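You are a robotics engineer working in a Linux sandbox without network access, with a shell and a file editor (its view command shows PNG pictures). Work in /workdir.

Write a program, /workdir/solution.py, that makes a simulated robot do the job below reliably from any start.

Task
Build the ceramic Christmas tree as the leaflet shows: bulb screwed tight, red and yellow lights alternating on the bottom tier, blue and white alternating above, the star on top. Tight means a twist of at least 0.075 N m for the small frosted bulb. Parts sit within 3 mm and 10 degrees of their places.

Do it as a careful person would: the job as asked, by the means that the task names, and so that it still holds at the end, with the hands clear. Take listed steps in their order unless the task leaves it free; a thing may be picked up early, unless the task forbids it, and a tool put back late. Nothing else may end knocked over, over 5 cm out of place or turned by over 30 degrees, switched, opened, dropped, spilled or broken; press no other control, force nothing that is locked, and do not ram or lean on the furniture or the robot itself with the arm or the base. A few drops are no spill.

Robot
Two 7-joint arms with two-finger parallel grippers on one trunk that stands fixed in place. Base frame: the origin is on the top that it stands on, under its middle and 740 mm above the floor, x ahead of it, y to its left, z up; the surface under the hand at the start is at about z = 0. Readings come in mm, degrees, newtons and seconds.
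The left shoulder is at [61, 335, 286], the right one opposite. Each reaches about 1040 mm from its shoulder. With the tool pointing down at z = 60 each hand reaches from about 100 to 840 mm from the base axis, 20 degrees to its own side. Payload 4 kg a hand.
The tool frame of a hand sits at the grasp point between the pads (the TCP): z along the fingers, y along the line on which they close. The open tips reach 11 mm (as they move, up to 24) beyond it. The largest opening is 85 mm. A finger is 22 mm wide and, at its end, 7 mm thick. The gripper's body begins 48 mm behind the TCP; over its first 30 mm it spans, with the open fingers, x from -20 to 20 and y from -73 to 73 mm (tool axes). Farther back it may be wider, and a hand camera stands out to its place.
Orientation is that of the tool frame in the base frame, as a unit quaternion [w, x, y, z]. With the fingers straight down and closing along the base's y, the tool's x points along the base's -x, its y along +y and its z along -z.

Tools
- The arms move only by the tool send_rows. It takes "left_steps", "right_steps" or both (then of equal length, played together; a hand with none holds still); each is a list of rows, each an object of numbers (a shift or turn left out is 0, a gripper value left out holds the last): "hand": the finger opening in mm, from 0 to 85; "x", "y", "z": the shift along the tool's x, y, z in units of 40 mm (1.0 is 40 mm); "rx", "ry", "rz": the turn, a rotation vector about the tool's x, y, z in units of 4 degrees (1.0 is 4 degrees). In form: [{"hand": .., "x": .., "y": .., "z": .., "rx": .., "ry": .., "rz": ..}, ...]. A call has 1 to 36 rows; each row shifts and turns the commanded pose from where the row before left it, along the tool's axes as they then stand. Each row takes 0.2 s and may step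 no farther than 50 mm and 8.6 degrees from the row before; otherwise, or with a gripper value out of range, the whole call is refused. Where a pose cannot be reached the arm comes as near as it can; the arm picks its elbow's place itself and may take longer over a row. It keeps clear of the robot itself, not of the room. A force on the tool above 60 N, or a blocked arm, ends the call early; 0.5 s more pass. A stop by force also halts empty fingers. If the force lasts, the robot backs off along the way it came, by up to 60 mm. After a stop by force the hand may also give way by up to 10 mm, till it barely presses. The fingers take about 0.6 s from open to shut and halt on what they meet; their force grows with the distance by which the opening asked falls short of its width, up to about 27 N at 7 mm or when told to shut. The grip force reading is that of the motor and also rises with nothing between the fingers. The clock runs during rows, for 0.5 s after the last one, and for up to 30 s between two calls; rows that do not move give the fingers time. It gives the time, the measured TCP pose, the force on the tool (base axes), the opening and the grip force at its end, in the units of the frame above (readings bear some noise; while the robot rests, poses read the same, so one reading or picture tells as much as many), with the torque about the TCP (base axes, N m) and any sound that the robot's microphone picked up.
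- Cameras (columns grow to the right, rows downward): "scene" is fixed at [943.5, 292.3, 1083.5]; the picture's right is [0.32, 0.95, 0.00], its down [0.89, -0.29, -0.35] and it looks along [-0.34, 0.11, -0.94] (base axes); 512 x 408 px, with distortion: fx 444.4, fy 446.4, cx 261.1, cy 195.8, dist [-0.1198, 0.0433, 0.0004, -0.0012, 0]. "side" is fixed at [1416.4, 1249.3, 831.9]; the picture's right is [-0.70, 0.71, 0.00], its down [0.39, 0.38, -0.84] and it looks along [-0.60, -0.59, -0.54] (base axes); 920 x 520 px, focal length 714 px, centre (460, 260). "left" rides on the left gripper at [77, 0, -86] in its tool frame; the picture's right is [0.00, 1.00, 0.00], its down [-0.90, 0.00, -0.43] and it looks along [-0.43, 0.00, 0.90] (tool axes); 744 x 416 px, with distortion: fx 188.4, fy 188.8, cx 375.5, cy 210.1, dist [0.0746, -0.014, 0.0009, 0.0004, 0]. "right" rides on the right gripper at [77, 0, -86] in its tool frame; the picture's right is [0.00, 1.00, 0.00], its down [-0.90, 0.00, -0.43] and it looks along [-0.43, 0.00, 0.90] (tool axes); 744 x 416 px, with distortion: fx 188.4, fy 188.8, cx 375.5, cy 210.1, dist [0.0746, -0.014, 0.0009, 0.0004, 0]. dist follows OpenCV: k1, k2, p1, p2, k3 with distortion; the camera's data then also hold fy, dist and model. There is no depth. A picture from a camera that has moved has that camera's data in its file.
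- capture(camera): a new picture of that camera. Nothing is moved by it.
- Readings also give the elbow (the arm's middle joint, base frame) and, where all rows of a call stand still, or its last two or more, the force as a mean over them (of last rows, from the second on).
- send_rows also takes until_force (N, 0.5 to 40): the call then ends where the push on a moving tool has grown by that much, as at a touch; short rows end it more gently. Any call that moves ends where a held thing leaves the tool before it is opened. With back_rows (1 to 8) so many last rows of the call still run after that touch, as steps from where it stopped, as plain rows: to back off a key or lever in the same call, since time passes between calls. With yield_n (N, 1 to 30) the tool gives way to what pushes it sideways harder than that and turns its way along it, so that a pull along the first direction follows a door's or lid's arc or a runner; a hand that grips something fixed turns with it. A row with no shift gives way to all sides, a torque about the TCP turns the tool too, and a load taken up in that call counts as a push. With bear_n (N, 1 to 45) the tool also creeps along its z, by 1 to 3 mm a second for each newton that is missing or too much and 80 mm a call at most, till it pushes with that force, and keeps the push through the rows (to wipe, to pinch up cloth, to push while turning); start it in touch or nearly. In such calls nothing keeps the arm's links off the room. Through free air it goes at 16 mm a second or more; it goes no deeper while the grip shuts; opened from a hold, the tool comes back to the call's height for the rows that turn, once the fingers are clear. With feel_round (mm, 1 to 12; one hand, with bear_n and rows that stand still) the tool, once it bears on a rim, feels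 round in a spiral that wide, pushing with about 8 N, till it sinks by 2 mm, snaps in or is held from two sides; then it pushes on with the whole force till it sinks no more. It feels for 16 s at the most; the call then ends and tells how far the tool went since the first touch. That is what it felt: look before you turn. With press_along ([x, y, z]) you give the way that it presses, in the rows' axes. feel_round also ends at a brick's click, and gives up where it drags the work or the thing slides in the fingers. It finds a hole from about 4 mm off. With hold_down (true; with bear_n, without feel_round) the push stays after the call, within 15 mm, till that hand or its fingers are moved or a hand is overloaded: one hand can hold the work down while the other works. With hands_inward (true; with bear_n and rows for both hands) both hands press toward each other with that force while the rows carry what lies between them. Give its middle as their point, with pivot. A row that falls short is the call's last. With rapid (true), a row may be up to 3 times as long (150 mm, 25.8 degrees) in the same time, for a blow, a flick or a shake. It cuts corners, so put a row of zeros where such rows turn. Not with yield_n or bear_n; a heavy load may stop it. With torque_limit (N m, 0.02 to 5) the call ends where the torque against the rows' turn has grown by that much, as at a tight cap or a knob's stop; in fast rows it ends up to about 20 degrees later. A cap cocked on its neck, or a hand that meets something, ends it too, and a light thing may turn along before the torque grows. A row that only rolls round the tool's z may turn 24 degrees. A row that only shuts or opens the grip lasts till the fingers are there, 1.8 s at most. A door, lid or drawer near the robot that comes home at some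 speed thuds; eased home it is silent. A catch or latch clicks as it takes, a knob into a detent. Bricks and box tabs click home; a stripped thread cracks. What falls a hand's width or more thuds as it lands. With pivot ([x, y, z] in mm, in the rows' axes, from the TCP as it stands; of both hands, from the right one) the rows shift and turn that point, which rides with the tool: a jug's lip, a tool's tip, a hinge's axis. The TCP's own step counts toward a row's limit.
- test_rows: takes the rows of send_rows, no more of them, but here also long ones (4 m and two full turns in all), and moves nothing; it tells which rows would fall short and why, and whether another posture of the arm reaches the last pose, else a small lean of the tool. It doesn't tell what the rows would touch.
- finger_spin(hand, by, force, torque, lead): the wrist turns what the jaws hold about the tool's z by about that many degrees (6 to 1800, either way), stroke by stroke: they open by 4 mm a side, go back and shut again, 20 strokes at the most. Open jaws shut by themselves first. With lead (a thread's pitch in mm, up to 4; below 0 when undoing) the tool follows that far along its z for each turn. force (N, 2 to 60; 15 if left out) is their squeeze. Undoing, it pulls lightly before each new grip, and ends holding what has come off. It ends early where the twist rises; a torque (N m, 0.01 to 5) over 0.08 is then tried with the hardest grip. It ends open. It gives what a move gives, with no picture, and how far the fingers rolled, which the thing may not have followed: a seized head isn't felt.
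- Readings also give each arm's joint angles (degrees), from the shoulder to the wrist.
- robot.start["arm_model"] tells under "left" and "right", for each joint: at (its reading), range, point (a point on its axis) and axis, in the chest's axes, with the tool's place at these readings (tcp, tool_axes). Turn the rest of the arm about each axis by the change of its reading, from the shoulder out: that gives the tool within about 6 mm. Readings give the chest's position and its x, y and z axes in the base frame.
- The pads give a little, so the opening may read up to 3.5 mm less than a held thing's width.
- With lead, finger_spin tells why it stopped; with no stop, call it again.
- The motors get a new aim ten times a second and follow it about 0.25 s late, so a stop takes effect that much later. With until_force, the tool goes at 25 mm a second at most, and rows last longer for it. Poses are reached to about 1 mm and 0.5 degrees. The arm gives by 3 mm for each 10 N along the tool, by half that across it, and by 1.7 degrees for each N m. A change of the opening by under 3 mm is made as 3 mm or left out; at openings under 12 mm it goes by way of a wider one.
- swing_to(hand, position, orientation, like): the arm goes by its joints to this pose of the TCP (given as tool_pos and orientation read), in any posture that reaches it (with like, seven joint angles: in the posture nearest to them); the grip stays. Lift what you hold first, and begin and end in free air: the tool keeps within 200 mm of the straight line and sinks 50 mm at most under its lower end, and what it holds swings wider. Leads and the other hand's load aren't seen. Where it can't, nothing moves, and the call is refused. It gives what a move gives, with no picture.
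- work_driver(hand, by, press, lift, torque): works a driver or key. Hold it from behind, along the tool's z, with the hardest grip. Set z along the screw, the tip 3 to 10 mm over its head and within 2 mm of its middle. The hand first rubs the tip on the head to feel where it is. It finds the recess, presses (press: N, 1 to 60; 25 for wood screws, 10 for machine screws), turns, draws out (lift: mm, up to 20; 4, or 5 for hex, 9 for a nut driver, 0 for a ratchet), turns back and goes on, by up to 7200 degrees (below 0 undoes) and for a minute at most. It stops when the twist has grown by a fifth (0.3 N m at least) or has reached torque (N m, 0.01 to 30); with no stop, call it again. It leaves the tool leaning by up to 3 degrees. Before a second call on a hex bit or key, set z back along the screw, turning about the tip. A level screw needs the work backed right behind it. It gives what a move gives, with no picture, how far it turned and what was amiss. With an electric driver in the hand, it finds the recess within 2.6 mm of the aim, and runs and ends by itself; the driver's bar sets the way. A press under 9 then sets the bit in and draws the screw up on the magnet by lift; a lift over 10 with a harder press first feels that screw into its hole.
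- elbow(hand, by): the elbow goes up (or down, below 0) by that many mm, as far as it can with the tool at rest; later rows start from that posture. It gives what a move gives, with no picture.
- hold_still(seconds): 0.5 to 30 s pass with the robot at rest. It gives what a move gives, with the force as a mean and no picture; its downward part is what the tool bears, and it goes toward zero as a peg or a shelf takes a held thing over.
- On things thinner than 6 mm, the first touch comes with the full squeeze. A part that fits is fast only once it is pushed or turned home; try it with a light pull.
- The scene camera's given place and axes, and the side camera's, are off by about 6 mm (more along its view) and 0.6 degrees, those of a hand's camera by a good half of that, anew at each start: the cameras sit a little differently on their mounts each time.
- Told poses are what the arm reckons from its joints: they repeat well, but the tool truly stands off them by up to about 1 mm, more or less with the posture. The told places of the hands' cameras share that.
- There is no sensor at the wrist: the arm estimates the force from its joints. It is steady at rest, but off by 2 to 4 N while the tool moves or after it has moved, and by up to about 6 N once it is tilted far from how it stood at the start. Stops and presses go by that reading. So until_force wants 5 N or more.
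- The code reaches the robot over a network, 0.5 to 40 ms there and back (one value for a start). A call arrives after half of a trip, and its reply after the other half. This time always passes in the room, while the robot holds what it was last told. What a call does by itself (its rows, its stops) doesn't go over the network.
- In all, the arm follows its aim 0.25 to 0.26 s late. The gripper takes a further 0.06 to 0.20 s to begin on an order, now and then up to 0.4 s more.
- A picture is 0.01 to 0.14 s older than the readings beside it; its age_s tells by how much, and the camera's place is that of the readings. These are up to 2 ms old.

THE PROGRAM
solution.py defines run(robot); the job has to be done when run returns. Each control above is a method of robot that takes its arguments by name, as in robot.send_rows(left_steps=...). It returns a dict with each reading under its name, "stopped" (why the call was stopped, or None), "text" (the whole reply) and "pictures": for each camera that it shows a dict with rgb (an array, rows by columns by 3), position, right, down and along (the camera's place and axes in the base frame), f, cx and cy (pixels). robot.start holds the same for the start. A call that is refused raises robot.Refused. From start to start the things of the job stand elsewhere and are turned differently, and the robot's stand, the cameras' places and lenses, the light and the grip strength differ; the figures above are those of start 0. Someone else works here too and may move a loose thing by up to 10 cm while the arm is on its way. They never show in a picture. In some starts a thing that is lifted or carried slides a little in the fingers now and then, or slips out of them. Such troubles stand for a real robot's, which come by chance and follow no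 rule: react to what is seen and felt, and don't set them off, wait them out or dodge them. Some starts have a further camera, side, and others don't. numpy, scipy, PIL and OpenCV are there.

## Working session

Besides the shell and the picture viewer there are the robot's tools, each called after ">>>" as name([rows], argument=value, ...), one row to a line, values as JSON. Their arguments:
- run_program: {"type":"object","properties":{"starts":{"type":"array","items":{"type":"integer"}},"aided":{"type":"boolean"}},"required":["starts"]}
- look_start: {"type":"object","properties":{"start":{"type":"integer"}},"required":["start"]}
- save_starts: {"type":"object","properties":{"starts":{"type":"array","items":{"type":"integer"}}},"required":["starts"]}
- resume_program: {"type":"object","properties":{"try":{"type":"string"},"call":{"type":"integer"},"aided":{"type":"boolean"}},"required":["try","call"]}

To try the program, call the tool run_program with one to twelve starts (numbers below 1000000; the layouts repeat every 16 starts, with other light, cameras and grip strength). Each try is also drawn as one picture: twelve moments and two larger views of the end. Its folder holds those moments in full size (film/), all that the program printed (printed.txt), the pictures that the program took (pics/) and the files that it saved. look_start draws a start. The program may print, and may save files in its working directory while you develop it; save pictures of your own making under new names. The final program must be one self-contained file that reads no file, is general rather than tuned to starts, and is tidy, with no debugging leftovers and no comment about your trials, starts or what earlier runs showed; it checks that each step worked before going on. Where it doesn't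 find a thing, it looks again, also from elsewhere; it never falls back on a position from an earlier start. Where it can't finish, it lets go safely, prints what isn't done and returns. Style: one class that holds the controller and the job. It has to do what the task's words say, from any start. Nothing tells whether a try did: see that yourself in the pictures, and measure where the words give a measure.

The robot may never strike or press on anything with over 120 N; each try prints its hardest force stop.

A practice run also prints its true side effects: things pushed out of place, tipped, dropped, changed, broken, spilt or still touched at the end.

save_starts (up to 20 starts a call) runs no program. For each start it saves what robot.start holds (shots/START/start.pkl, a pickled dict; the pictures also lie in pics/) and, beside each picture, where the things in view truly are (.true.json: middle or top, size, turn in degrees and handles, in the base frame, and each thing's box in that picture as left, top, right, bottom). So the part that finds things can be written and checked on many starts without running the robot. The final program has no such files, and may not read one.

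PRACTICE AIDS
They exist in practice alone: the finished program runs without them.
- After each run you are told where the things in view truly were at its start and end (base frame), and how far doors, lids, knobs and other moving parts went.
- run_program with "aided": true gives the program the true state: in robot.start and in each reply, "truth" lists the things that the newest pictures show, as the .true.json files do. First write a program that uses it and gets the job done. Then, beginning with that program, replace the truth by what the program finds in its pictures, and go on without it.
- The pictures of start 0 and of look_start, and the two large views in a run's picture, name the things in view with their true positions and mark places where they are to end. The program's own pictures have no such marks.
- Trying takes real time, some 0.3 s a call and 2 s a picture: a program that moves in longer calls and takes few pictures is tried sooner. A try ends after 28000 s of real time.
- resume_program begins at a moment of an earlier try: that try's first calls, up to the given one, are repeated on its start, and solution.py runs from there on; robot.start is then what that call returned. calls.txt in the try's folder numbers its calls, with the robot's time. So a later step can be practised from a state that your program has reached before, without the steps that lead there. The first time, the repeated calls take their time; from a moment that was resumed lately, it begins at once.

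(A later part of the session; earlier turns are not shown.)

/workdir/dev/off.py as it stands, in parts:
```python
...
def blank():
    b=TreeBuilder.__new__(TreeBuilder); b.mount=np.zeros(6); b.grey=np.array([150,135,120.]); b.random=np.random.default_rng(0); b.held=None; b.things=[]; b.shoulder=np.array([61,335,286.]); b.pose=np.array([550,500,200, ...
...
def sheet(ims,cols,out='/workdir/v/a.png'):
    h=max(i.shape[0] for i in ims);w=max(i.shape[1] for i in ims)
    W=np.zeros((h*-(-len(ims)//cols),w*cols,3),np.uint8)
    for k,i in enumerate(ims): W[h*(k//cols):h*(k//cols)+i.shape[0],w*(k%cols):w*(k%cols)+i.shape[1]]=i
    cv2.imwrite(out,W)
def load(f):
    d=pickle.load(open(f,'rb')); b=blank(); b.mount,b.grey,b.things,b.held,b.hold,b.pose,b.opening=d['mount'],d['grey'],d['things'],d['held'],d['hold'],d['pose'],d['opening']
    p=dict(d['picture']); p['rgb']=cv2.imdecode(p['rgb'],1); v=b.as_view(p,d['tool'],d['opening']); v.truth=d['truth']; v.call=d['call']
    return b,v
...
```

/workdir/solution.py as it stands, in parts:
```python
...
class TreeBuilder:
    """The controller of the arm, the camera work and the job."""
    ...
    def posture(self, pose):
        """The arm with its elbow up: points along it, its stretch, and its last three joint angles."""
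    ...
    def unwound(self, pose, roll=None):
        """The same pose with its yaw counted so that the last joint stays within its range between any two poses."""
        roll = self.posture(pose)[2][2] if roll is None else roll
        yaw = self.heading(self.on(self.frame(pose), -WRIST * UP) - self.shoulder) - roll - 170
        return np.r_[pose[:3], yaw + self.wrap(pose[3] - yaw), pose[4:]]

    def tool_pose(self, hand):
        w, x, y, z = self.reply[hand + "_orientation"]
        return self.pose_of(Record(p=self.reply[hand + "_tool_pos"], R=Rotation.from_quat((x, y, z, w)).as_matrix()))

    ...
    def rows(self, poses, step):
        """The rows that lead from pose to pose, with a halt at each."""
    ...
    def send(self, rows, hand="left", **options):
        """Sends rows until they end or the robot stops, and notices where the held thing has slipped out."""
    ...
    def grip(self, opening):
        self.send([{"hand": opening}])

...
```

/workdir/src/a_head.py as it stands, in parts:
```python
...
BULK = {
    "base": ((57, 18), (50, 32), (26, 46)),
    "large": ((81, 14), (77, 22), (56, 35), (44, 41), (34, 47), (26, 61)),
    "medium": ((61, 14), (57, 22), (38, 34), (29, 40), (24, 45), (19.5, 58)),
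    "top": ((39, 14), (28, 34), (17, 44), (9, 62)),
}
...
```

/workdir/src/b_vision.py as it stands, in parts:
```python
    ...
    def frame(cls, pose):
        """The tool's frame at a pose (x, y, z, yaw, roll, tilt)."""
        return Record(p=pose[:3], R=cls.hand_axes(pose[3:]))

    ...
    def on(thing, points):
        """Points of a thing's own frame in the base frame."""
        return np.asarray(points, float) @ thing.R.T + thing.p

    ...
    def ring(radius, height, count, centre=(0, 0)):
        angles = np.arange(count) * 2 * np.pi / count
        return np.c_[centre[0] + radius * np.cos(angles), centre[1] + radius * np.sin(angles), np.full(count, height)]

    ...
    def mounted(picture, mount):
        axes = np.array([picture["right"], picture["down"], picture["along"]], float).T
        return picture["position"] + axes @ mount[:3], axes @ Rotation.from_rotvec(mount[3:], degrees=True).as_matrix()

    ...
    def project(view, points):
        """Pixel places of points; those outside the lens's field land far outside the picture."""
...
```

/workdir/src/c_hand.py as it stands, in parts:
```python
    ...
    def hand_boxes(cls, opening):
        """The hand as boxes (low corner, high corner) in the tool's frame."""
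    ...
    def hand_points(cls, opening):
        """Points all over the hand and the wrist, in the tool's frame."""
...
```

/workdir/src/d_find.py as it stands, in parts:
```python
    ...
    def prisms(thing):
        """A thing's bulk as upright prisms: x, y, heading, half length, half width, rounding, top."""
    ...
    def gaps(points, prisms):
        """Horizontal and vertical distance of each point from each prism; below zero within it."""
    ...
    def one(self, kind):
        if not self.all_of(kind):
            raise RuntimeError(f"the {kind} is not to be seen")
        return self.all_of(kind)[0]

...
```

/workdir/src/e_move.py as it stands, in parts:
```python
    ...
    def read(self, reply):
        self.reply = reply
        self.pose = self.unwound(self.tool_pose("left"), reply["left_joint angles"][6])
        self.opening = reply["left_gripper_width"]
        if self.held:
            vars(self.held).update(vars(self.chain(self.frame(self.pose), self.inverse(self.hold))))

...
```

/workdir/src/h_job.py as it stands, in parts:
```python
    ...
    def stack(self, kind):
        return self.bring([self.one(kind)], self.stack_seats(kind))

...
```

```bash
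cd /workdir && grep -n -A12 -E "TROUBLE|STOP" runs/014_start13/log.txt | cut -c1-200 | head -90
```

```text
13:[165|52] STOP the twist at the wrist rose to the torque asked for [-2.4, -0.3, 0.9] [ 520.9  434.6   86.2 -282.1   -0.     0.6]
14-[167|53] PICK redpeg [556.7 537.1   0. ]  pose [557. 537.  40.  75.   0.  -0.] cost 0.5 open 24.4
15-[169|55]   v19 refit redpeg seen 1.00/2.6 d [0.3 0.9 0. ] [0. 0. 0.] err [-0.1  1.   0. ] truetilt 0
16-[177|61]   v20 held redpeg seen 0.99/1.9 d [-0.6  0.2  0.1] [ 0.  -1.5  0. ] err [ 0.4  0.6 -0.1] truetilt 0 w 12.5
17-[177|61]   v20 refit tray seen 1.00/3.3 d [-0.4  0.6  0. ] [ 0.  0. -0.] 
18-[177|61]   insert tray [648. 643.  50.  90.   0.  -2.] j [-37.  64. -28.  47.  26.  74. 107.]
19-[181|63]     poke at [ 0.8 -0.1  2.8] False
20-[184|66]   v21 refit redpeg seen 1.00/2.4 d [0.5 0.9 0. ] [0. 0. 0.] err [ 0.1  1.6 -1. ] truetilt 0
21-[184|66] PICK large [621.3  85.3   0. ]  pose [621.  85.  68.  86.   0.  -0.] cost 0.0 open 72
22-[188|68]   v22 refit large seen 0.88/2.3 d [-0.3  0.7 -0.1] [0.  0.  0.4] err [ 0.   1.  -0.6] truetilt 0
23-[199|74]   v23 held large seen 0.72/2.0 d [ 0.4 -0.   0.2] [0.4 0.2 0. ] err [-0.4  0.3 -0.3] truetilt 0 w 52.1
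24-[199|74]   v23 refit base seen 0.98/2.8 d [-0.8  1.6 -0.6] [0. 0. 0.] err [-0.1 -0.4 -0. ] truetilt 0
25-[202|75]   insert base [521. 436. 100.  90.   0.   0.] j [-32.  37. -30.  96.  22.  53.  84.]
--
72:[333|160] TROUBLE the medium isn't where it was [623.7 267.4 122.3 -86.    0.   -0. ]
73-[340|168] STOCK 3 missing [] cpu 3 ['medium [627.8 357.7   0. ] 0.91']
74-[340|168] PICK medium [627.8 357.7   0. ]  pose [628. 358.  68. -82.   0.  -0.] cost 0.1 open 58.8
75-[345|170]   v47 refit medium seen 0.80/2.0 d [ 0.  -0.2  0.2] [0.  0.  0.1] err [-0.2  0.5  0.2] truetilt 0
76-[354|176]   v48 held medium seen 0.75/2.0 d [-0.6 -0.2  0.5] [ 0.6 -1.3  0.1] err [-0.2  0.3 -0.3] truetilt 1 w 40.1
77-[354|176]   v48 refit large seen 1.00/2.7 d [-1.2 -1.  -0.3] [ 0.   0.  -1.2] err [-0.2  0.  -0.2] truetilt 0
78-[356|177]   insert large [520. 434. 149. -91.   1.  -1.] j [  4.  30.  24.  94. -13.  58. -65.]
79-[360|179]     poke at [ 0.8  0.4 -1. ] False
80-[364|182]   v49 refit medium seen 0.75/2.1 d [ 0.6  0.2 -0.7] [0.  0.  0.3] err [-0.6  0.2  0.1] truetilt 0
81-[364|182] PICK whitepeg [409.2 545.1   0. ]  pose [ 411.  546.   40. -150.    0.   14.] cost 3.3 open 24.4
82-[369|184]   v50 refit whitepeg seen 1.00/3.3 d [-0.5 -0.7  0. ] [0. 0. 0.] err [-1.4 -0.6  0. ] truetilt 0
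83-[378|190]   v51 held whitepeg seen 0.91/1.5 d [ 0.3 -0.4  1.8] [ 1.1 -0.6  0. ] err [-1.9 -1.1 -2.2] truetilt 0 w 12.5
84-[378|190]   v51 refit medium seen 0.75/2.0 d [-0.3 -0.3  0.7] [ 0.   0.  -0.1] err [-0.9 -0.   0.8] truetilt 0
--
102:[434|222] STOP stopped in row 36 (left hand): the arm was blocked (upper arm on something outside); the commanded pose is now [-2.0, -0.2, 0.3] [696.8 461.3  97.5 -89.9   0.8 -55.6]
103:[434|222] TROUBLE the hand didn't get to its place (stopped in row 36 (left hand): the arm was blocked (upper arm on something outside); the commanded pose is now the measured one) [696.8 461.3  9
104-[437|224] PICK whitepeg [700.6 500.8   6.2] lying pose [701. 465.  23. -90.   0. -58.] cost 3.9 open 24.4
105-[438|226]   v59 refit whitepeg seen 1.00/4.1 d [-0.1  0.3  0. ] [0.  0.  0.3] err [-0.4  0.2  0.2] truetilt 90
106:[441|228] STOP stopped in row 2 (left hand): the arm was blocked (upper arm on something outside); the commanded pose is now  [-2.2, -0.8, 0.9] [695.  466.   96.  -89.8   0.8 -57.7]
107-[441|228]     feel short [-5.6  0.2 72.6] [-2.2, -0.8, 0.9] True
108:[448|229] STOP stopped in row 30 (left hand): the arm was blocked (upper arm on something outside); the commanded pose is now [-3.2, 0.7, 1.4] [699.7 460.6  65.4 -89.9   1.8 -56.8]
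109-[448|229]     feel short [-0.9 -5.2 42. ] [-3.2, 0.7, 1.4] True
110:[448|229] TROUBLE the fingers met something on their way to the peg [699.7 460.6  65.4 -89.9   1.8 -56.8]
111-[456|237] STOCK 3 missing [] cpu 1 ['whitepeg [700.4 500.9   6.2] 1.00']
112-[456|237] PICK whitepeg [700.4 500.9   6.2] lying pose [701. 466.  23. -89.   0. -58.] cost 3.9 open 24.4
113-[460|239]   v63 refit whitepeg seen 1.00/4.0 d [ 0.  -0.2  0. ] [ 0.  -0.   0.1] err [-0.4 -0.2  0.2] truetilt 90
114:[464|241] STOP stopped in row 10 (left hand): the arm was blocked (upper arm on something outside); the commanded pose is now [-0.9, 0.8, 0.2] [702.8 460.4  67.3 -89.5   1.5 -57.3]
115-[464|241]     feel short [ 2.  -5.1 43.9] [-0.9, 0.8, 0.2] True
116:[468|242] STOP stopped in row 17 (left hand): the arm was blocked (upper arm on something outside); the commanded pose is now [-0.8, 0.6, -0.4] [704.4 458.   64.3 -89.5   2.1 -57. ]
117-[468|242]     feel short [ 3.6 -7.5 40.9] [-0.8, 0.6, -0.4] True
118:[468|242] TROUBLE the fingers met something on their way to the peg [704.4 458.   64.3 -89.5   2.1 -57. ]
119-[476|250] STOCK 3 missing [] cpu 2 ['whitepeg [700.6 500.9   6.2] 1.00']
120-[476|250] PICK whitepeg [700.6 500.9   6.2] lying pose [701. 466.  23. -90.   0. -58.] cost 3.9 open 24.4
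121-[480|252]   v67 refit whitepeg seen 1.00/4.1 d [0.3 0.4 0. ] [-0.   0.   0.1] err [-0.1  0.3  0.2] truetilt 90
122:[485|254] STOP stopped in row 10 (left hand): the arm was blocked (upper arm on something outside); the commanded pose is now [-2.1, 1.0, 1.7] [702.8 460.7  61.7 -90.2   1.3 -57.2]
123-[485|254]     feel short [ 2.  -5.3 38.3] [-2.1, 1.0, 1.7] True
124:[489|255] STOP stopped in row 16 (left hand): the arm was blocked (upper arm on something outside); the commanded pose is now [-0.3, -0.4, 0.6] [704.5 459.4  59.7 -90.4   1.8 -56.9]
125-[489|255]     feel short [ 3.7 -6.6 36.3] [-0.3, -0.4, 0.6] True
126:[489|255] TROUBLE the fingers met something on their way to the peg [704.5 459.4  59.7 -90.4   1.8 -56.9]
127-[497|263] STOCK 3 missing [] cpu 2 ['whitepeg [700.7 500.9   6.2] 1.00']
128-[497|263] PICK whitepeg [700.7 500.9   6.2] lying pose [701. 466.  23. -90.   0. -58.] cost 3.9 open 24.4
129-[500|265]   v71 refit whitepeg seen 1.00/3.9 d [-0.1  0.2  0. ] [-0.  -0.  -0.1] err [-0.4  0.1  0.2] truetilt 90
130:[505|267] STOP stopped in row 10 (left hand): the arm was blocked (upper arm on something outside); the commanded pose is now [-0.5, 0.4, -0.7] [703.1 461.8  60.9 -89.7   1.1 -57.5]
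131-[505|267]     feel short [ 2.4 -3.9 37.5] [-0.5, 0.4, -0.7] True
132:[509|268] STOP stopped in row 17 (left hand): the arm was blocked (upper arm on something outside); the commanded pose is now [-2.3, 1.3, -0.9] [705.  459.4  55.1 -89.8   1.7 -56.9]
133-[509|268]     feel short [ 4.3 -6.3 31.7] [-2.3, 1.3, -0.9] True
134:[509|268] TROUBLE the fingers met something on their way to the peg [705.  459.4  55.1 -89.8   1.7 -56.9]
135-[518|276] STOCK 3 missing [] cpu 1 ['whitepeg [700.5 500.8   6.2] 1.00']
136-[518|276] PICK whitepeg [700.5 500.8   6.2] lying pose [701. 465.  23. -90.   0. -58.] cost 3.9 open 24.4
137-[521|278]   v75 refit whitepeg seen 1.00/3.9 d [-0.1  0.4  0. ] [0.  0.  0.1] err [-0.5  0.2  0.2] truetilt 90
138:[526|280] STOP stopped in row 13 (left hand): the arm was blocked (upper arm on something outside); the commanded pose is now [-2.9, 0.9, -0.8] [704.4 460.9  51.1 -89.9   1.5 -56.8]
139-[526|280]     feel short [ 3.8 -4.9 27.7] [-2.9, 0.9, -0.8] True
140:[530|281] STOP stopped in row 16 (left hand): the arm was blocked (upper arm on something outside); the commanded pose is now [-2.0, 1.4, 2.3] [703.8 460.9  49.  -89.9   1.6 -57. ]
141-[530|281]     feel short [ 3.2 -4.9 25.6] [-2.0, 1.4, 2.3] True
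142:[530|281] TROUBLE the fingers met something on their way to the peg [703.8 460.9  49.  -89.9   1.6 -57. ]
143-[538|289] STOCK 3 missing [] cpu 1 ['whitepeg [700.7 500.8   6.2] 1.00']
144-[538|289] PICK whitepeg [700.7 500.8   6.2] lying pose [701. 465.  23. -90.   0. -58.] cost 3.9 open 24.4
145-[542|291]   v79 refit whitepeg seen 1.00/3.9 d [-0.3  0.5  0. ] [-0.  0.  0.] err [-0.5  0.3  0.2] truetilt 90
146-[546|293]     feel short [ 3.9 -3.8  8. ] [-2.5, -0.8, 1.5] False
147:[548|294] STOP stopped in row 4 (left hand): the arm was blocked (upper arm on something outside); the commanded pose is now  [-1.3, 2.0, -0.6] [703.2 463.4  45.  -89.9   1.2 -57.1]
148-[548|294]     feel short [ 2.6 -2.6 21.6] [-1.3, 2.0, -0.6] True
149:[548|294] TROUBLE the fingers met something on their way to the peg [703.2 463.4  45.  -89.9   1.2 -57.1]
150-[556|302] STOCK 3 missing [] cpu 1 ['whitepeg [700.4 501.1   6.2] 1.00']
151-[556|302] PICK whitepeg [700.4 501.1   6.2] lying pose [701. 466.  23. -90.   0. -58.] cost 3.9 open 24.4
152-[559|304]   v83 refit whitepeg seen 1.00/4.0 d [-0.1 -0.2  0. ] [0.  0.  0.4] err [-0.5 -0.1  0.2] truetilt 90
153-[563|306]     feel short [ 4.3 -4.1  7.5] [-1.4, 0.9, 1.7] False
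154:[565|307] STOP stopped in row 4 (left hand): the arm was blocked (upper arm on something outside); the commanded pose is now  [-2.1, 0.9, 0.6] [701.7 464.1  44.3 -89.1   1.  -57.3]
155-[565|307]     feel short [ 0.9 -1.5 20.9] [-2.1, 0.9, 0.6] True
156-[565|307] Traceback (most recent call last):
157-  File "solution.py", line 1286, in run
158-    b.build()
159-    ~~~~~~~^^
160-  File "solution.py", line 1181, in build
161-    self.persist(self.set_light, "medium", ("white", "blue"))
162-    ~~~~~~~~~~~~^^^^^^^^^^^^^^^^^^^^^^^^^^^^^^^^^^^^^^^^^^^^^
163-  File "solution.py", line 1093, in persist
```

View /workdir/runs/014_start7/film/11_220s.png

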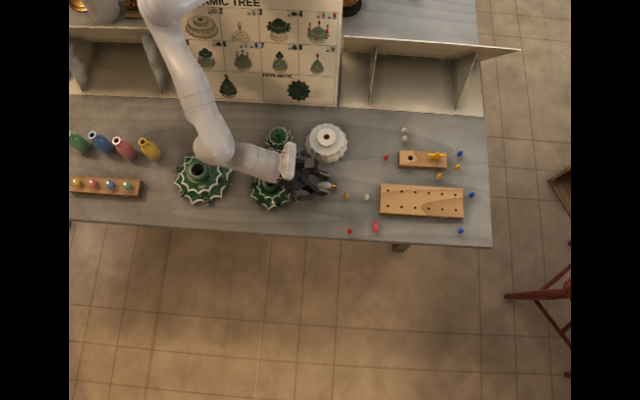

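```bash
cd /workdir && ls runs/014_start7/pics | head -3; ls runs/014_start14 | head -50; ls runs/014_start14/pics | wc -l; du -sh runs; df -h . | tail -1; free -m
```

```text
000_left.json
000_left.png
000_right.json
calls.txt
film
film.png
log.txt
pics
printed.txt
solution.py
v000.pkl
v001.pkl
v002.pkl
v003.pkl
v004.pkl
v005.pkl
v006.pkl
v007.pkl
v008.pkl
v009.pkl
v010.pkl
v011.pkl
v012.pkl
v013.pkl
v014.pkl
v015.pkl
v016.pkl
v017.pkl
v018.pkl
v019.pkl
v020.pkl
v021.pkl
v022.pkl
v023.pkl
v024.pkl
v025.pkl
v026.pkl
v027.pkl
v028.pkl
v029.pkl
v030.pkl
v031.pkl
v032.pkl
74
1.4G	runs
/dev/vda        252G  2.9G   79G   4% /
               total        used        free      shared  buff/cache   available
Mem:            3984         354        3325          13         529        3630
Swap:              0           0           0
```

```bash
cd /workdir && export OMP_NUM_THREADS=1 && cat > dev/w1.py <<'E'
exec(open('/workdir/dev/off.py').read())
b,v=load('runs/014_start7/v018.pkl')
for t in v.truth:
    if 'medium' in t['name'] or 'top' in t['name'] or 'large' in t['name']: print(t['name'],t['centre'],t['size'] if 'size' in t else '')
m=b.one('medium'); print(m.p)
pose=np.array([613.6,412,34.2,-89.1,0.5,-49.2])
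P=b.hand_points(36); W=b.on(b.frame(pose),P)
be,ab=b.gaps(W,b.prisms(m))
d=np.hypot(np.maximum(be,0),np.maximum(ab,0))
i,j=np.unravel_index(d.argmin(),d.shape); print(d.min(),P[i],j)
f=b.frame(pose)
for r,z in BULK['medium']:
    L=(b.on(m,b.ring(r,z,72))-f.p)@f.R
    k=L[:,0].argmax(); print(r,z,L[k])
    if z==58: print(L[::6])
E
python3 dev/w1.py; ls data | head -40; ls v | head -60
```

```text
large tree tier [607.0, 91.0, 31.0] [161.0, 158.0, 61.0]
medium tree tier [629.0, 286.0, 29.0] [121.0, 118.0, 58.0]
pointed tree top [486.0, 287.0, 31.0] [78.0, 78.0, 62.0]
[629.23 285.03   0.  ]
14.5492853527429 [-38.    15.   -98.57] 5
61 14 [-58.63  13.17 -36.84]
57 22 [-55.19  13.26 -45.09]
38 34 [-58.52  13.45 -67.31]
29 40 [-59.86  13.54 -78.05]
24 45 [-59.34  13.61 -85.1 ]
19.5 58 [-52.44  13.75 -97.  ]
[[ -59.86   31.47 -105.36]
 [ -54.79   24.95  -99.56]
 [ -52.5    15.45  -97.04]
 [ -53.61    5.51  -98.46]
 [ -57.82   -2.19 -103.44]
 [ -64.01   -5.59 -110.65]
 [ -70.51   -3.8  -118.16]
 [ -75.58    2.73 -123.95]
 [ -77.87   12.23 -126.48]
 [ -76.76   22.16 -125.06]
 [ -72.55   29.86 -120.08]
 [ -66.37   33.27 -112.87]]
0
1
10
11
12
13
14
15
2
3
4
5
6
7
8
9
cal0.pkl
found0.pkl
found1.pkl
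found10.pkl
found11.pkl
found12.pkl
found13.pkl
found14.pkl
found15.pkl
found2.pkl
found3.pkl
found4.pkl
found5.pkl
found6.pkl
found7.pkl
found8.pkl
found9.pkl
a.png
b.png
o1
o2
o3
```

```bash
cd /workdir && cp solution.py dev/sol_014.py && cat > dev/x_hand.py <<'E'


import pickle
np.set_printoptions(suppress=True, precision=1, linewidth=250)
def run(robot):
    b = TreeBuilder(robot)
    def show(tag):
        links, stretch, j = b.posture(b.pose)
        print(tag, b.pose.round(), "j", np.round(b.reply["left_joint angles"]), "elbow", np.round(b.reply["left_elbow"]), "model", links[4].round(), np.round(j), round(stretch), b.reply["stopped"])
    def go(p):
        b.send(b.rows([b.pose, b.unwound(np.array(p, float))], 40)); show("go")
    def up(by=300):
        t = b.reply["t"]
        b.read(robot.elbow(hand="left", by=by)); show(f"elbow {b.reply['t'] - t:.1f}s")
        return b.reply["text"]
    go([540, 620, 340, 0, 0, 0])
    pose = b.tool_pose("right")
    b.send(b.rows([pose, np.array([560, 150, 300, 90, 0, 45.])], 40), "right")
    print(b.tool_pose("right"))
    b.grip(36)
    for k, yaw in enumerate((0, -90, -180, -270)):
        go([560, 370, 170, yaw, 0, 0])
        r = robot.capture(camera="right")
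        pickle.dump(dict(picture=r["pictures"]["right"], tool=b.frame(b.pose)), open(f"h{k}.pkl", "wb"))
    go([560, 600, 200, -180, 0, 0])
    pose = b.tool_pose("right")
    b.send(b.rows([pose, np.r_[400, -250, 340, 0, 0, 0]], 40), "right")
    print(up())
    go([700, 466, 200, -90, 0, 0]); go([700, 466, 150, -90, 0, -58]); up(); go([700, 466, 120, -90, 0, -58]); go([700, 466, 100, -90, 0, -58]); up()
    go([600, 520, 150, -180, 0, 0]); up(); go([600, 520, 150, -240, 0, 0]); go([602, 518, 130, -240, 0, -50]); go([602, 518, 90, -240, 0, -50]); up(); go([602, 518, 70, -240, 0, -50])
    go([600, 520, 150, -180, 0, 0]); go([600, 800, 150, -90, 0, 0]); up(); go([600, 100, 150, -90, 0, 0]); up(); go([450, 300, 150, -180, 0, 0]); up(); go([700, 700, 150, -180, 0, 0]); up()
    go([600, 500, 150, -180, 0, -50]); up(); go([600, 500, 150, -90, 0, 0]); go([600, 500, 150, 0, 0, 0]); go([650, 500, 150, 0, 0, 40]); up(); go([650, 500, 150, -60, 0, -50]); up()
E
cat src/[a-y]_*.py dev/x_hand.py > solution.py
```

```text
(no output)
```

>>> run_program(starts=[0], aided=true)

```text
start 0: the program ran to its end; ended at 97 s after 44 calls; force stops 0; side effects: none; picture: runs/015_start0/film.png
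truly, at the start (base frame, mm): white tree base middle [532.0, 460.0, 23.0], turned 81.0 degrees; large tree tier middle [551.0, 87.0, 31.0], turned 116.0 degrees; red peg light middle [431.0, 517.0, 18.0], turned -16.0 degrees; yellow peg light middle [615.0, 845.0, 18.0], turned -97.0 degrees; red peg light middle [482.0, 579.0, 18.0], turned -79.0 degrees; yellow peg light middle [711.0, 495.0, 18.0], turned 82.0 degrees; red peg light middle [466.0, 783.0, 18.0], turned 57.0 degrees; yellow peg light middle [690.0, 461.0, 18.0], turned 4.0 degrees; medium tree tier middle [648.0, 283.0, 29.0], turned 106.0 degrees; blue peg light middle [534.0, 358.0, 18.0], turned 169.0 degrees; white peg light middle [473.0, 746.0, 18.0], turned 178.0 degrees; blue peg light middle [713.0, 837.0, 18.0], turned -55.0 degrees; white peg light middle [692.0, 649.0, 18.0], turned 158.0 degrees; blue peg light middle [741.0, 545.0, 18.0], turned -157.0 degrees; white peg light middle [741.0, 454.0, 18.0], turned -99.0 degrees; pointed tree top middle [455.0, 273.0, 31.0], turned 47.0 degrees
truly, at the end (base frame, mm): white tree base middle [532.0, 460.0, 23.0], turned 81.0 degrees; large tree tier middle [551.0, 87.0, 31.0], turned 116.0 degrees; red peg light middle [431.0, 517.0, 18.0], turned -16.0 degrees; yellow peg light middle [615.0, 845.0, 18.0], turned -97.0 degrees; red peg light middle [482.0, 579.0, 18.0], turned -79.0 degrees; yellow peg light middle [711.0, 495.0, 18.0], turned 82.0 degrees; red peg light middle [466.0, 783.0, 18.0], turned 57.0 degrees; yellow peg light middle [690.0, 461.0, 18.0], turned 4.0 degrees; medium tree tier middle [648.0, 283.0, 29.0], turned 106.0 degrees; blue peg light middle [534.0, 358.0, 18.0], turned 169.0 degrees; white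 peg light middle [473.0, 746.0, 18.0], turned 178.0 degrees; blue peg light middle [713.0, 837.0, 18.0], turned -55.0 degrees; white peg light middle [692.0, 649.0, 18.0], turned 158.0 degrees; blue peg light middle [741.0, 545.0, 18.0], turned -157.0 degrees; white peg light middle [741.0, 454.0, 18.0], turned -99.0 degrees; pointed tree top middle [455.0, 273.0, 31.0], turned 47.0 degrees
 427. 595.] [ 0. 65. 27.] 596 None
go [599. 800. 149. -90.   0.  -0.] j [-40.  75.  47.   2. -46. 103. -48.] elbow [367. 599. 390.] model [361. 594. 427.] [  0.  95. -41.] 731 None
elbow 0.8s [600. 800. 149. -90.   0.  -0.] j [-40.  75.  47.   2. -46. 103. -48.] elbow [367. 598. 390.] model [361. 594. 427.] [  0.  96. -41.] 731 None
go [600.  99. 152. -90.  -0.   0.] j [ 47.  53.  53.  69. -41.  77. -87.] elbow [296.  89. 538.] model [333. 216. 583.] [  -0.   67. -106.] 614 None
elbow 2.1s [600. 101. 152. -90.  -0.   0.] j [  28.   45.   11.   68.   -8.   68. -107.] elbow [326. 194. 582.] model [333. 217. 584.] [  -0.   67. -105.] 613 None
go [ 450.  299.  150. -180.    0.   -0.] j [ -5.  23. -12. 110.   6.  47. -10.] elbow [223. 349. 673.] model [219. 321. 675.] [-0. 47.  3.] 426 None
elbow 0.9s [ 450.  299.  150. -180.    0.   -0.] j [ -5.  23. -12. 110.   6.  47. -10.] elbow [224. 349. 673.] model [220. 321. 675.] [-0. 47.  3.] 426 None
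go [ 687.  675.  151. -180.   -0.   -0.] j [-29.  76.  -7.   1.   7. 103.  29.] elbow [414. 531. 390.] model [410. 524. 426.] [ 0. 96. 37.] 732 None
elbow 0.8s [ 687.  675.  152. -180.   -0.   -0.] j [-29.  76.  -7.   2.   7. 103.  29.] elbow [414. 531. 390.] model [410. 524. 426.] [ 0. 96. 37.] 732 None
go [ 599.  500.  150. -180.   -0.  -50.] j [-59.  41. -43. 124.  -1. -21.  37.] elbow [194. 570. 604.] model [258. 442. 641.] [-137.   32.  169.] 349 None
elbow 2.6s [ 600.  500.  150. -180.   -0.  -50.] j [-35.  33.  -8. 125.  41. -29. -14.] elbow [245. 466. 638.] model [258. 442. 641.] [-137.   32.  169.] 349 None
go [600. 501. 150. -90.  -0.   0.] j [ -4.  44.  26.  74. -20.  67. -58.] elbow [353. 357. 587.] model [330. 418. 598.] [ -0.  64. -65.] 591 None
go [600. 499. 150.   0.  -0.   0.] j [   6.   48.   47.   75.  -35.   71. -138.] elbow [376. 304. 563.] model [328. 417. 600.] [  -0.   63. -155.] 588 None
go [650. 501. 150.   0.   0.  40.] j [-13.  34.  15. 109. -92.  22. -72.] elbow [289. 390. 633.] model [274. 425. 637.] [-90.  14. -64.] 436 None
elbow 0.9s [650. 501. 150.  -0.   0.  40.] j [-13.  34.  15. 109. -92.  22. -72.] elbow [290. 390. 633.] model [274. 425. 637.] [-90.  14. -64.] 436 None
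go [650. 500. 150. -60.  -0. -50.] j [  13.   76.   51.   30.   -2.  101. -107.] elbow [460. 245. 386.] model [460. 314. 418.] [  41.  106. -114.] 711 None
elbow 1.9s [650. 501. 150. -60.  -0. -50.] j [   7.   72.   18.   30.   26.  103. -116.] elbow [460. 290. 411.] model [460. 314. 417.] [  41.  106. -114.] 711 None
```

```bash
cd /workdir && export OMP_NUM_THREADS=1 && head -22 runs/015_start0/printed.txt | cut -c1-230; cat > dev/w2.py <<'E'
exec(open('/workdir/dev/off.py').read())
b=blank(); ims=[]
for k in range(4):
    d=pickle.load(open(f'runs/015_start0/h{k}.pkl','rb'))
    v=Record(picture=d['picture']); v.eye,v.axes=b.mounted(v.picture,np.zeros(6))
    sc=3
    im=cv2.resize((255*(v.picture['rgb'][...,::-1]/255)**.6).astype(np.uint8),None,fx=sc,fy=sc,interpolation=cv2.INTER_CUBIC)
    for lo,hi in b.hand_boxes(36):
        C=np.array(list(product(*zip(lo,hi))))
        for i in range(8):
            for j in range(i):
                if (C[i]!=C[j]).sum()==1:
                    uv=(b.project(v,b.on(d['tool'],np.linspace(C[i],C[j],8)))+.5)*sc
                    cv2.polylines(im,[uv.astype(np.int32)],False,(255,0,255),1)
    for h in (-150,-175,-200):
        uv=(b.project(v,b.on(d['tool'],b.ring(50,h,36)))+.5)*sc; cv2.polylines(im,[uv.astype(np.int32)],True,(0,255,255),1)
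    ims.append(im[100:800,800:1450])
sheet(ims,2)
E
python3 dev/w2.py
```

```text
go [540. 620. 340.   0.  -0.  -0.] j [ -13.   39.   45.   51.  -27.   98. -134.] elbow [321. 399. 609.] model [269. 459. 629.] [  -0.   94. -141.] 666 None
[548.1 139.6 299.9  77.3  -0.3  39.3]
go [559. 371. 169.  -0.   0.  -0.] j [  21.   38.   43.   88.  -27.   65. -152.] elbow [307. 243. 615.] model [288. 351. 639.] [   0.   60. -168.] 536 None
go [561. 370. 170. -90.  -0.  -0.] j [  8.  34.  20.  87. -13.  61. -75.] elbow [295. 304. 634.] model [289. 351. 638.] [  0.  60. -78.] 538 None
go [ 559.  370.  170. -180.   -0.   -0.] j [-6. 33. -3. 87.  2. 59.  3.] elbow [287. 361. 639.] model [286. 350. 640.] [ 0. 59. 12.] 534 None
go [ 561.  370.  170. -270.    0.    0.] j [-20.  36. -26.  86.  17.  62.  81.] elbow [289. 420. 627.] model [290. 351. 638.] [  0.  60. 102.] 539 None
go [ 560.  600.  199. -180.    0.   -0.] j [-30.  40.  -2.  68.   1.  72.  28.] elbow [293. 469. 608.] model [296. 461. 611.] [-0. 71. 36.] 608 None
elbow 0.8s [ 560.  600.  199. -180.    0.   -0.] j [-30.  40.  -2.  68.   1.  72.  28.] elbow [292. 468. 608.] model [296. 461. 611.] [-0. 71. 37.] 607 None
t: 25.7
left_tool_pos: [560.1, 600.0, 199.1]
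left_orientation: [0.003, 1.0, -0.002, 0.001]
left_ft_force: [-0.2, 0.3, -0.8]
left_moment: [0.0, -0.06, -0.14]
left_gripper_width: 35.6
left_grasp_force: 0.1
left_joint angles: [-29.6, 40.0, -1.9, 68.4, 1.0, 71.6, 28.0]
left_elbow: [292.0, 467.9, 608.0]
left hand out of reach, approached as far as the arm can: row 1
right_tool_pos: [400.4, -250.1, 339.5]
right_orientation: [-0.001, -0.002, 1.0, 0.001]
right_ft_force: [-0.4, 0.2, -0.9]
right_moment: [0.05, -0.05, 0.07]
```

View /workdir/v/a.png

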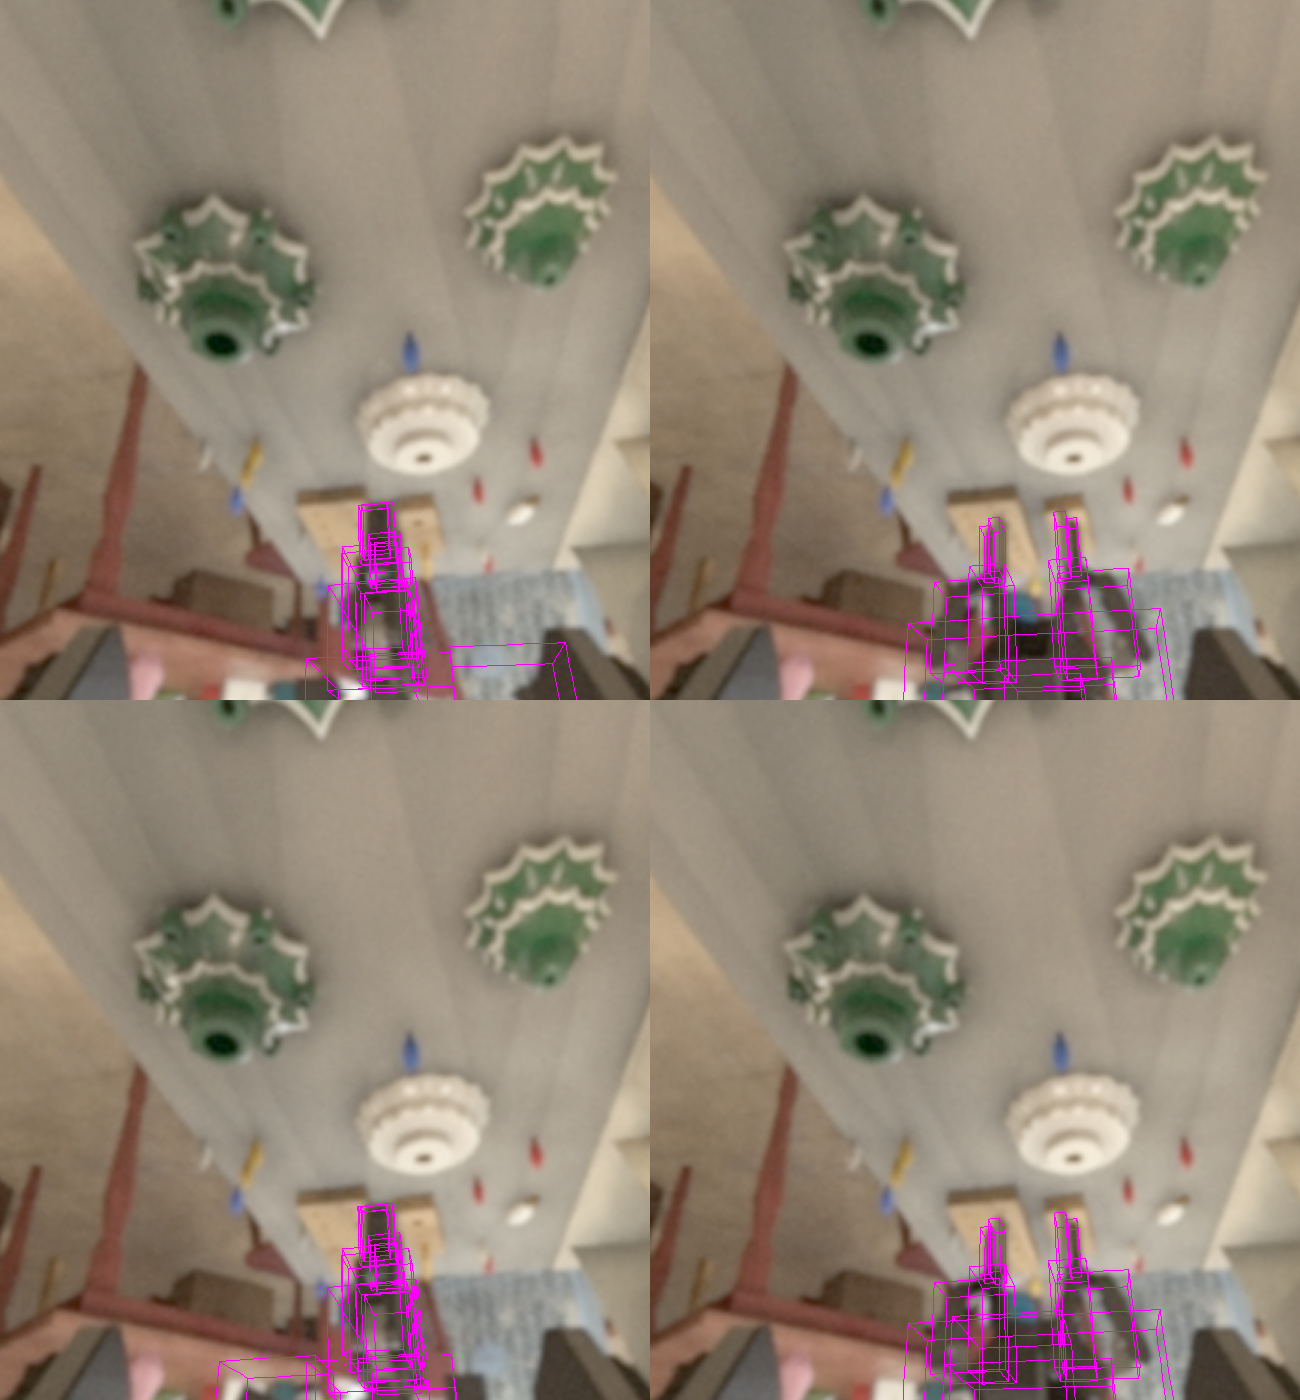

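```bash
cd /workdir && export OMP_NUM_THREADS=1 && sed -i 's/ims.append(im\[100:800,800:1450\])/ims.append(im[560:1248,800:1450][::-1,::-1])/' dev/w2.py && python3 dev/w2.py; grep -E "^(go|elbow)" runs/015_start0/printed.txt | sed -n 8,22p | cut -c1-230
```

```text
go [701. 466. 200. -90.   0.  -0.] j [ -6.  54.  18.  41. -15.  86. -72.] elbow [400. 374. 530.] model [391. 403. 537.] [  0.  85. -70.] 689 None
go [701. 465. 150. -90.   0. -58.] j [  28.   69.   45.   56.   17.   70. -102.] elbow [412. 150. 430.] model [431. 259. 470.] [  57.   83. -113.] 653 None
elbow 2.0s [700. 466. 150. -90.   0. -58.] j [  15.   64.   10.   56.   48.   79. -118.] elbow [428. 236. 468.] model [431. 259. 471.] [  57.   83. -113.] 653 None
go [700. 466. 120. -90.   0. -58.] j [  15.   67.   11.   56.   48.   78. -120.] elbow [435. 232. 450.] model [439. 257. 453.] [  57.   82. -116.] 652 None
go [700. 466. 100. -90.   0. -58.] j [  16.   69.   11.   56.   48.   76. -121.] elbow [440. 231. 438.] model [444. 256. 441.] [  57.   81. -117.] 653 None
elbow 0.8s [700. 466. 100. -90.   0. -58.] j [  16.   69.   11.   56.   48.   76. -121.] elbow [440. 231. 438.] model [444. 257. 441.] [  57.   81. -117.] 653 None
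go [ 600.  520.  150. -180.    0.    0.] j [-40.  51. -44.  70.  34.  72.  -3.] elbow [303. 543. 555.] model [331. 428. 594.] [-0. 65. 27.] 597 None
elbow 1.9s [ 600.  520.  150. -180.    0.    0.] j [-24.  44.  -9.  71.   7.  66.  15.] elbow [323. 455. 590.] model [331. 428. 594.] [-0. 65. 27.] 597 None
go [ 600.  520.  150. -240.   -0.    0.] j [-31.  45. -23.  72.  18.  66.  67.] elbow [312. 490. 583.] model [330. 427. 596.] [ 0. 64. 87.] 594 None
go [ 602.  518.  131. -240.    0.  -50.] j [-66.  64. -49.  76.  -7.  58. 101.] elbow [206. 678. 471.] model [309. 563. 538.] [-52.  73. 138.] 575 None
go [ 602.  518.   90. -240.    0.  -50.] j [-66.  68. -48.  76.  -6.  55. 103.] elbow [213. 688. 445.] model [321. 573. 515.] [-53.  70. 141.] 573 None
elbow 2.4s [ 602.  518.   90. -240.    0.  -50.] j [-46.  58.  -6.  77. -48.  68. 130.] elbow [302. 591. 510.] model [321. 573. 515.] [-53.  70. 141.] 573 None
go [ 601.  518.   69. -240.    0.  -50.] j [-47.  60.  -7.  77. -48.  66. 132.] elbow [306. 598. 497.] model [326. 579. 502.] [-53.  69. 143.] 573 None
go [ 600.  520.  151. -180.   -0.    0.] j [ -2.  46.  36.  73. -26.  69.  38.] elbow [366. 344. 575.] model [330. 427. 595.] [ 0. 65. 27.] 596 None
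go [599. 800. 149. -90.   0.  -0.] j [-40.  75.  47.   2. -46. 103. -48.] elbow [367. 599. 390.] model [361. 594. 427.] [  0.  95. -41.] 731 None
```

View /workdir/v/a.png

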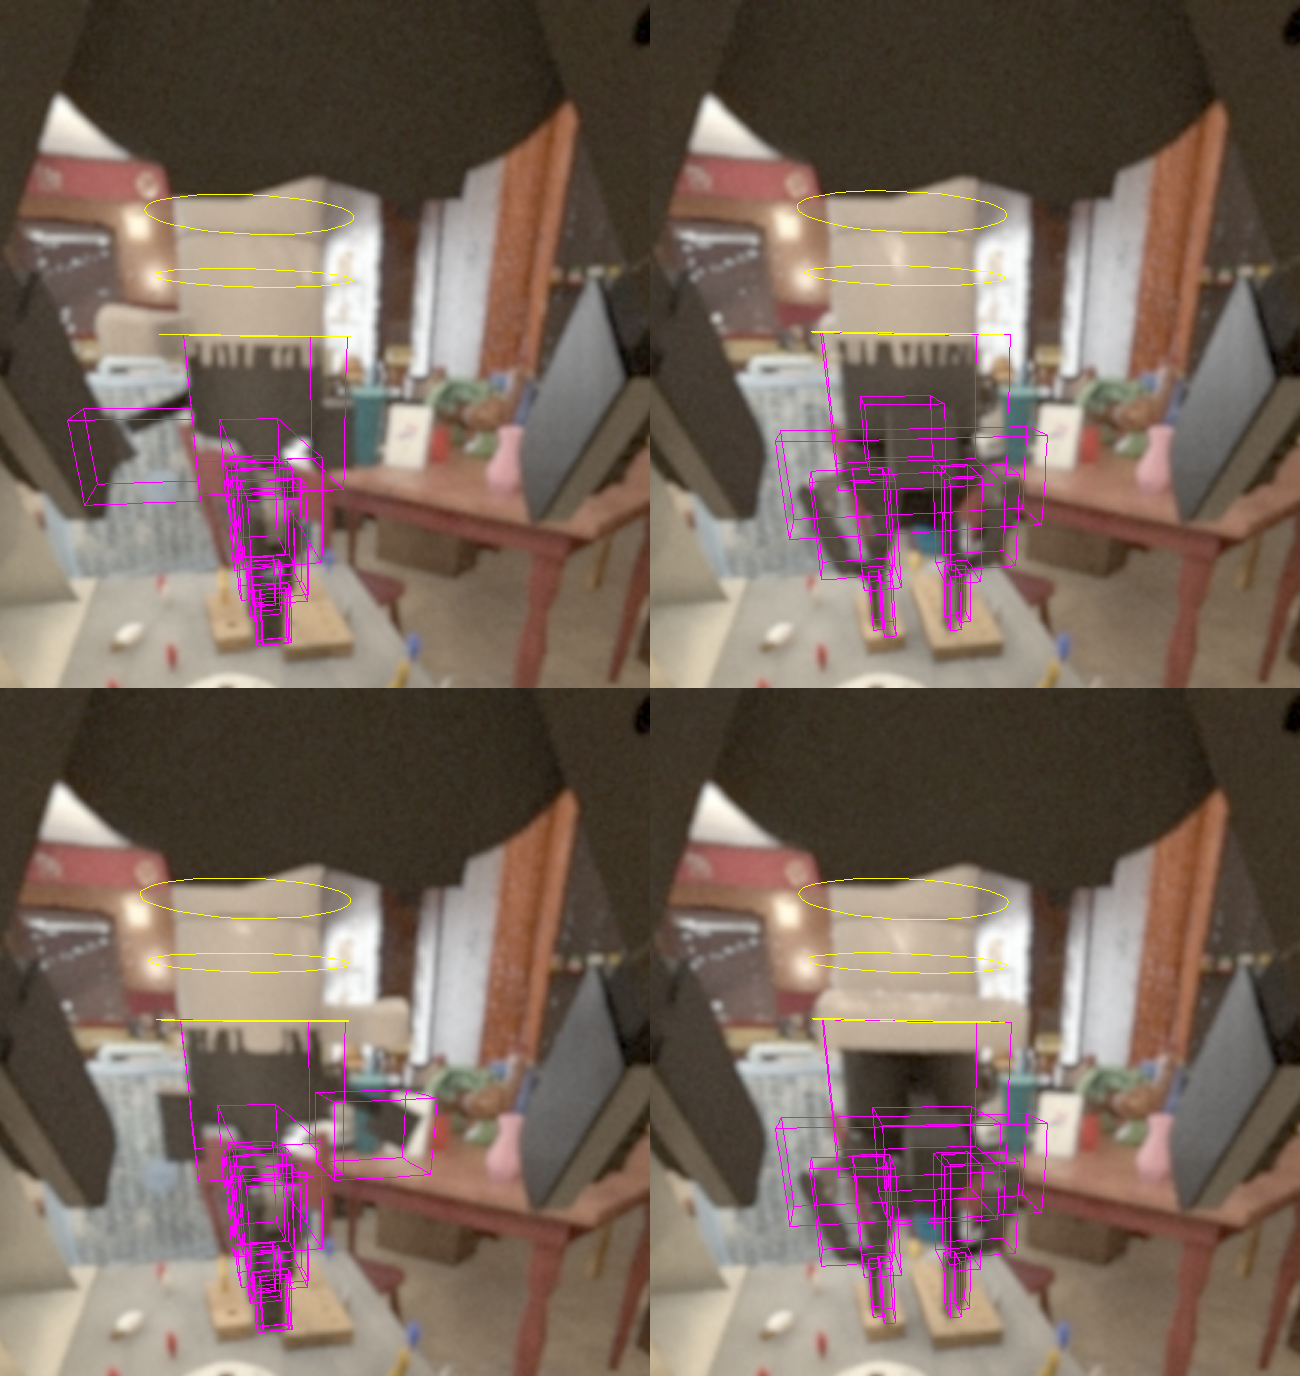

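```bash
cd /workdir && export OMP_NUM_THREADS=1 && cat > dev/w3.py <<'E'
exec(open('/workdir/dev/off.py').read())
b=blank(); ims=[]
for k in range(4):
    d=pickle.load(open(f'runs/015_start0/h{k}.pkl','rb'))
    v=Record(picture=d['picture']); v.eye,v.axes=b.mounted(v.picture,np.zeros(6))
    a,z=np.meshgrid(np.arange(-110,110,.35),np.arange(-200,30,.35))
    P=np.stack([a,0*a,z],-1) if k%2==0 else np.stack([0*a,a,z],-1)
    uv=b.project(v,b.on(d['tool'],P))
    im=cv2.remap((255*(v.picture['rgb'][...,::-1]/255)**.6).astype(np.uint8),uv.astype(np.float32),None,cv2.INTER_CUBIC)
    for g in range(-100,101,20):
        x=int((g+110)/.35); cv2.line(im,(x,0),(x,8),(0,255,255),1); cv2.putText(im,str(g),(x-10,22),0,.4,(0,255,255))
    for g in range(-180,21,20):
        y=int((g+200)/.35); cv2.line(im,(0,y),(8,y),(0,255,255),1); cv2.putText(im,str(g),(10,y+4),0,.4,(0,255,255))
    ims.append(im)
sheet(ims,2)
E
python3 dev/w3.py
```

```text
(no output)
```

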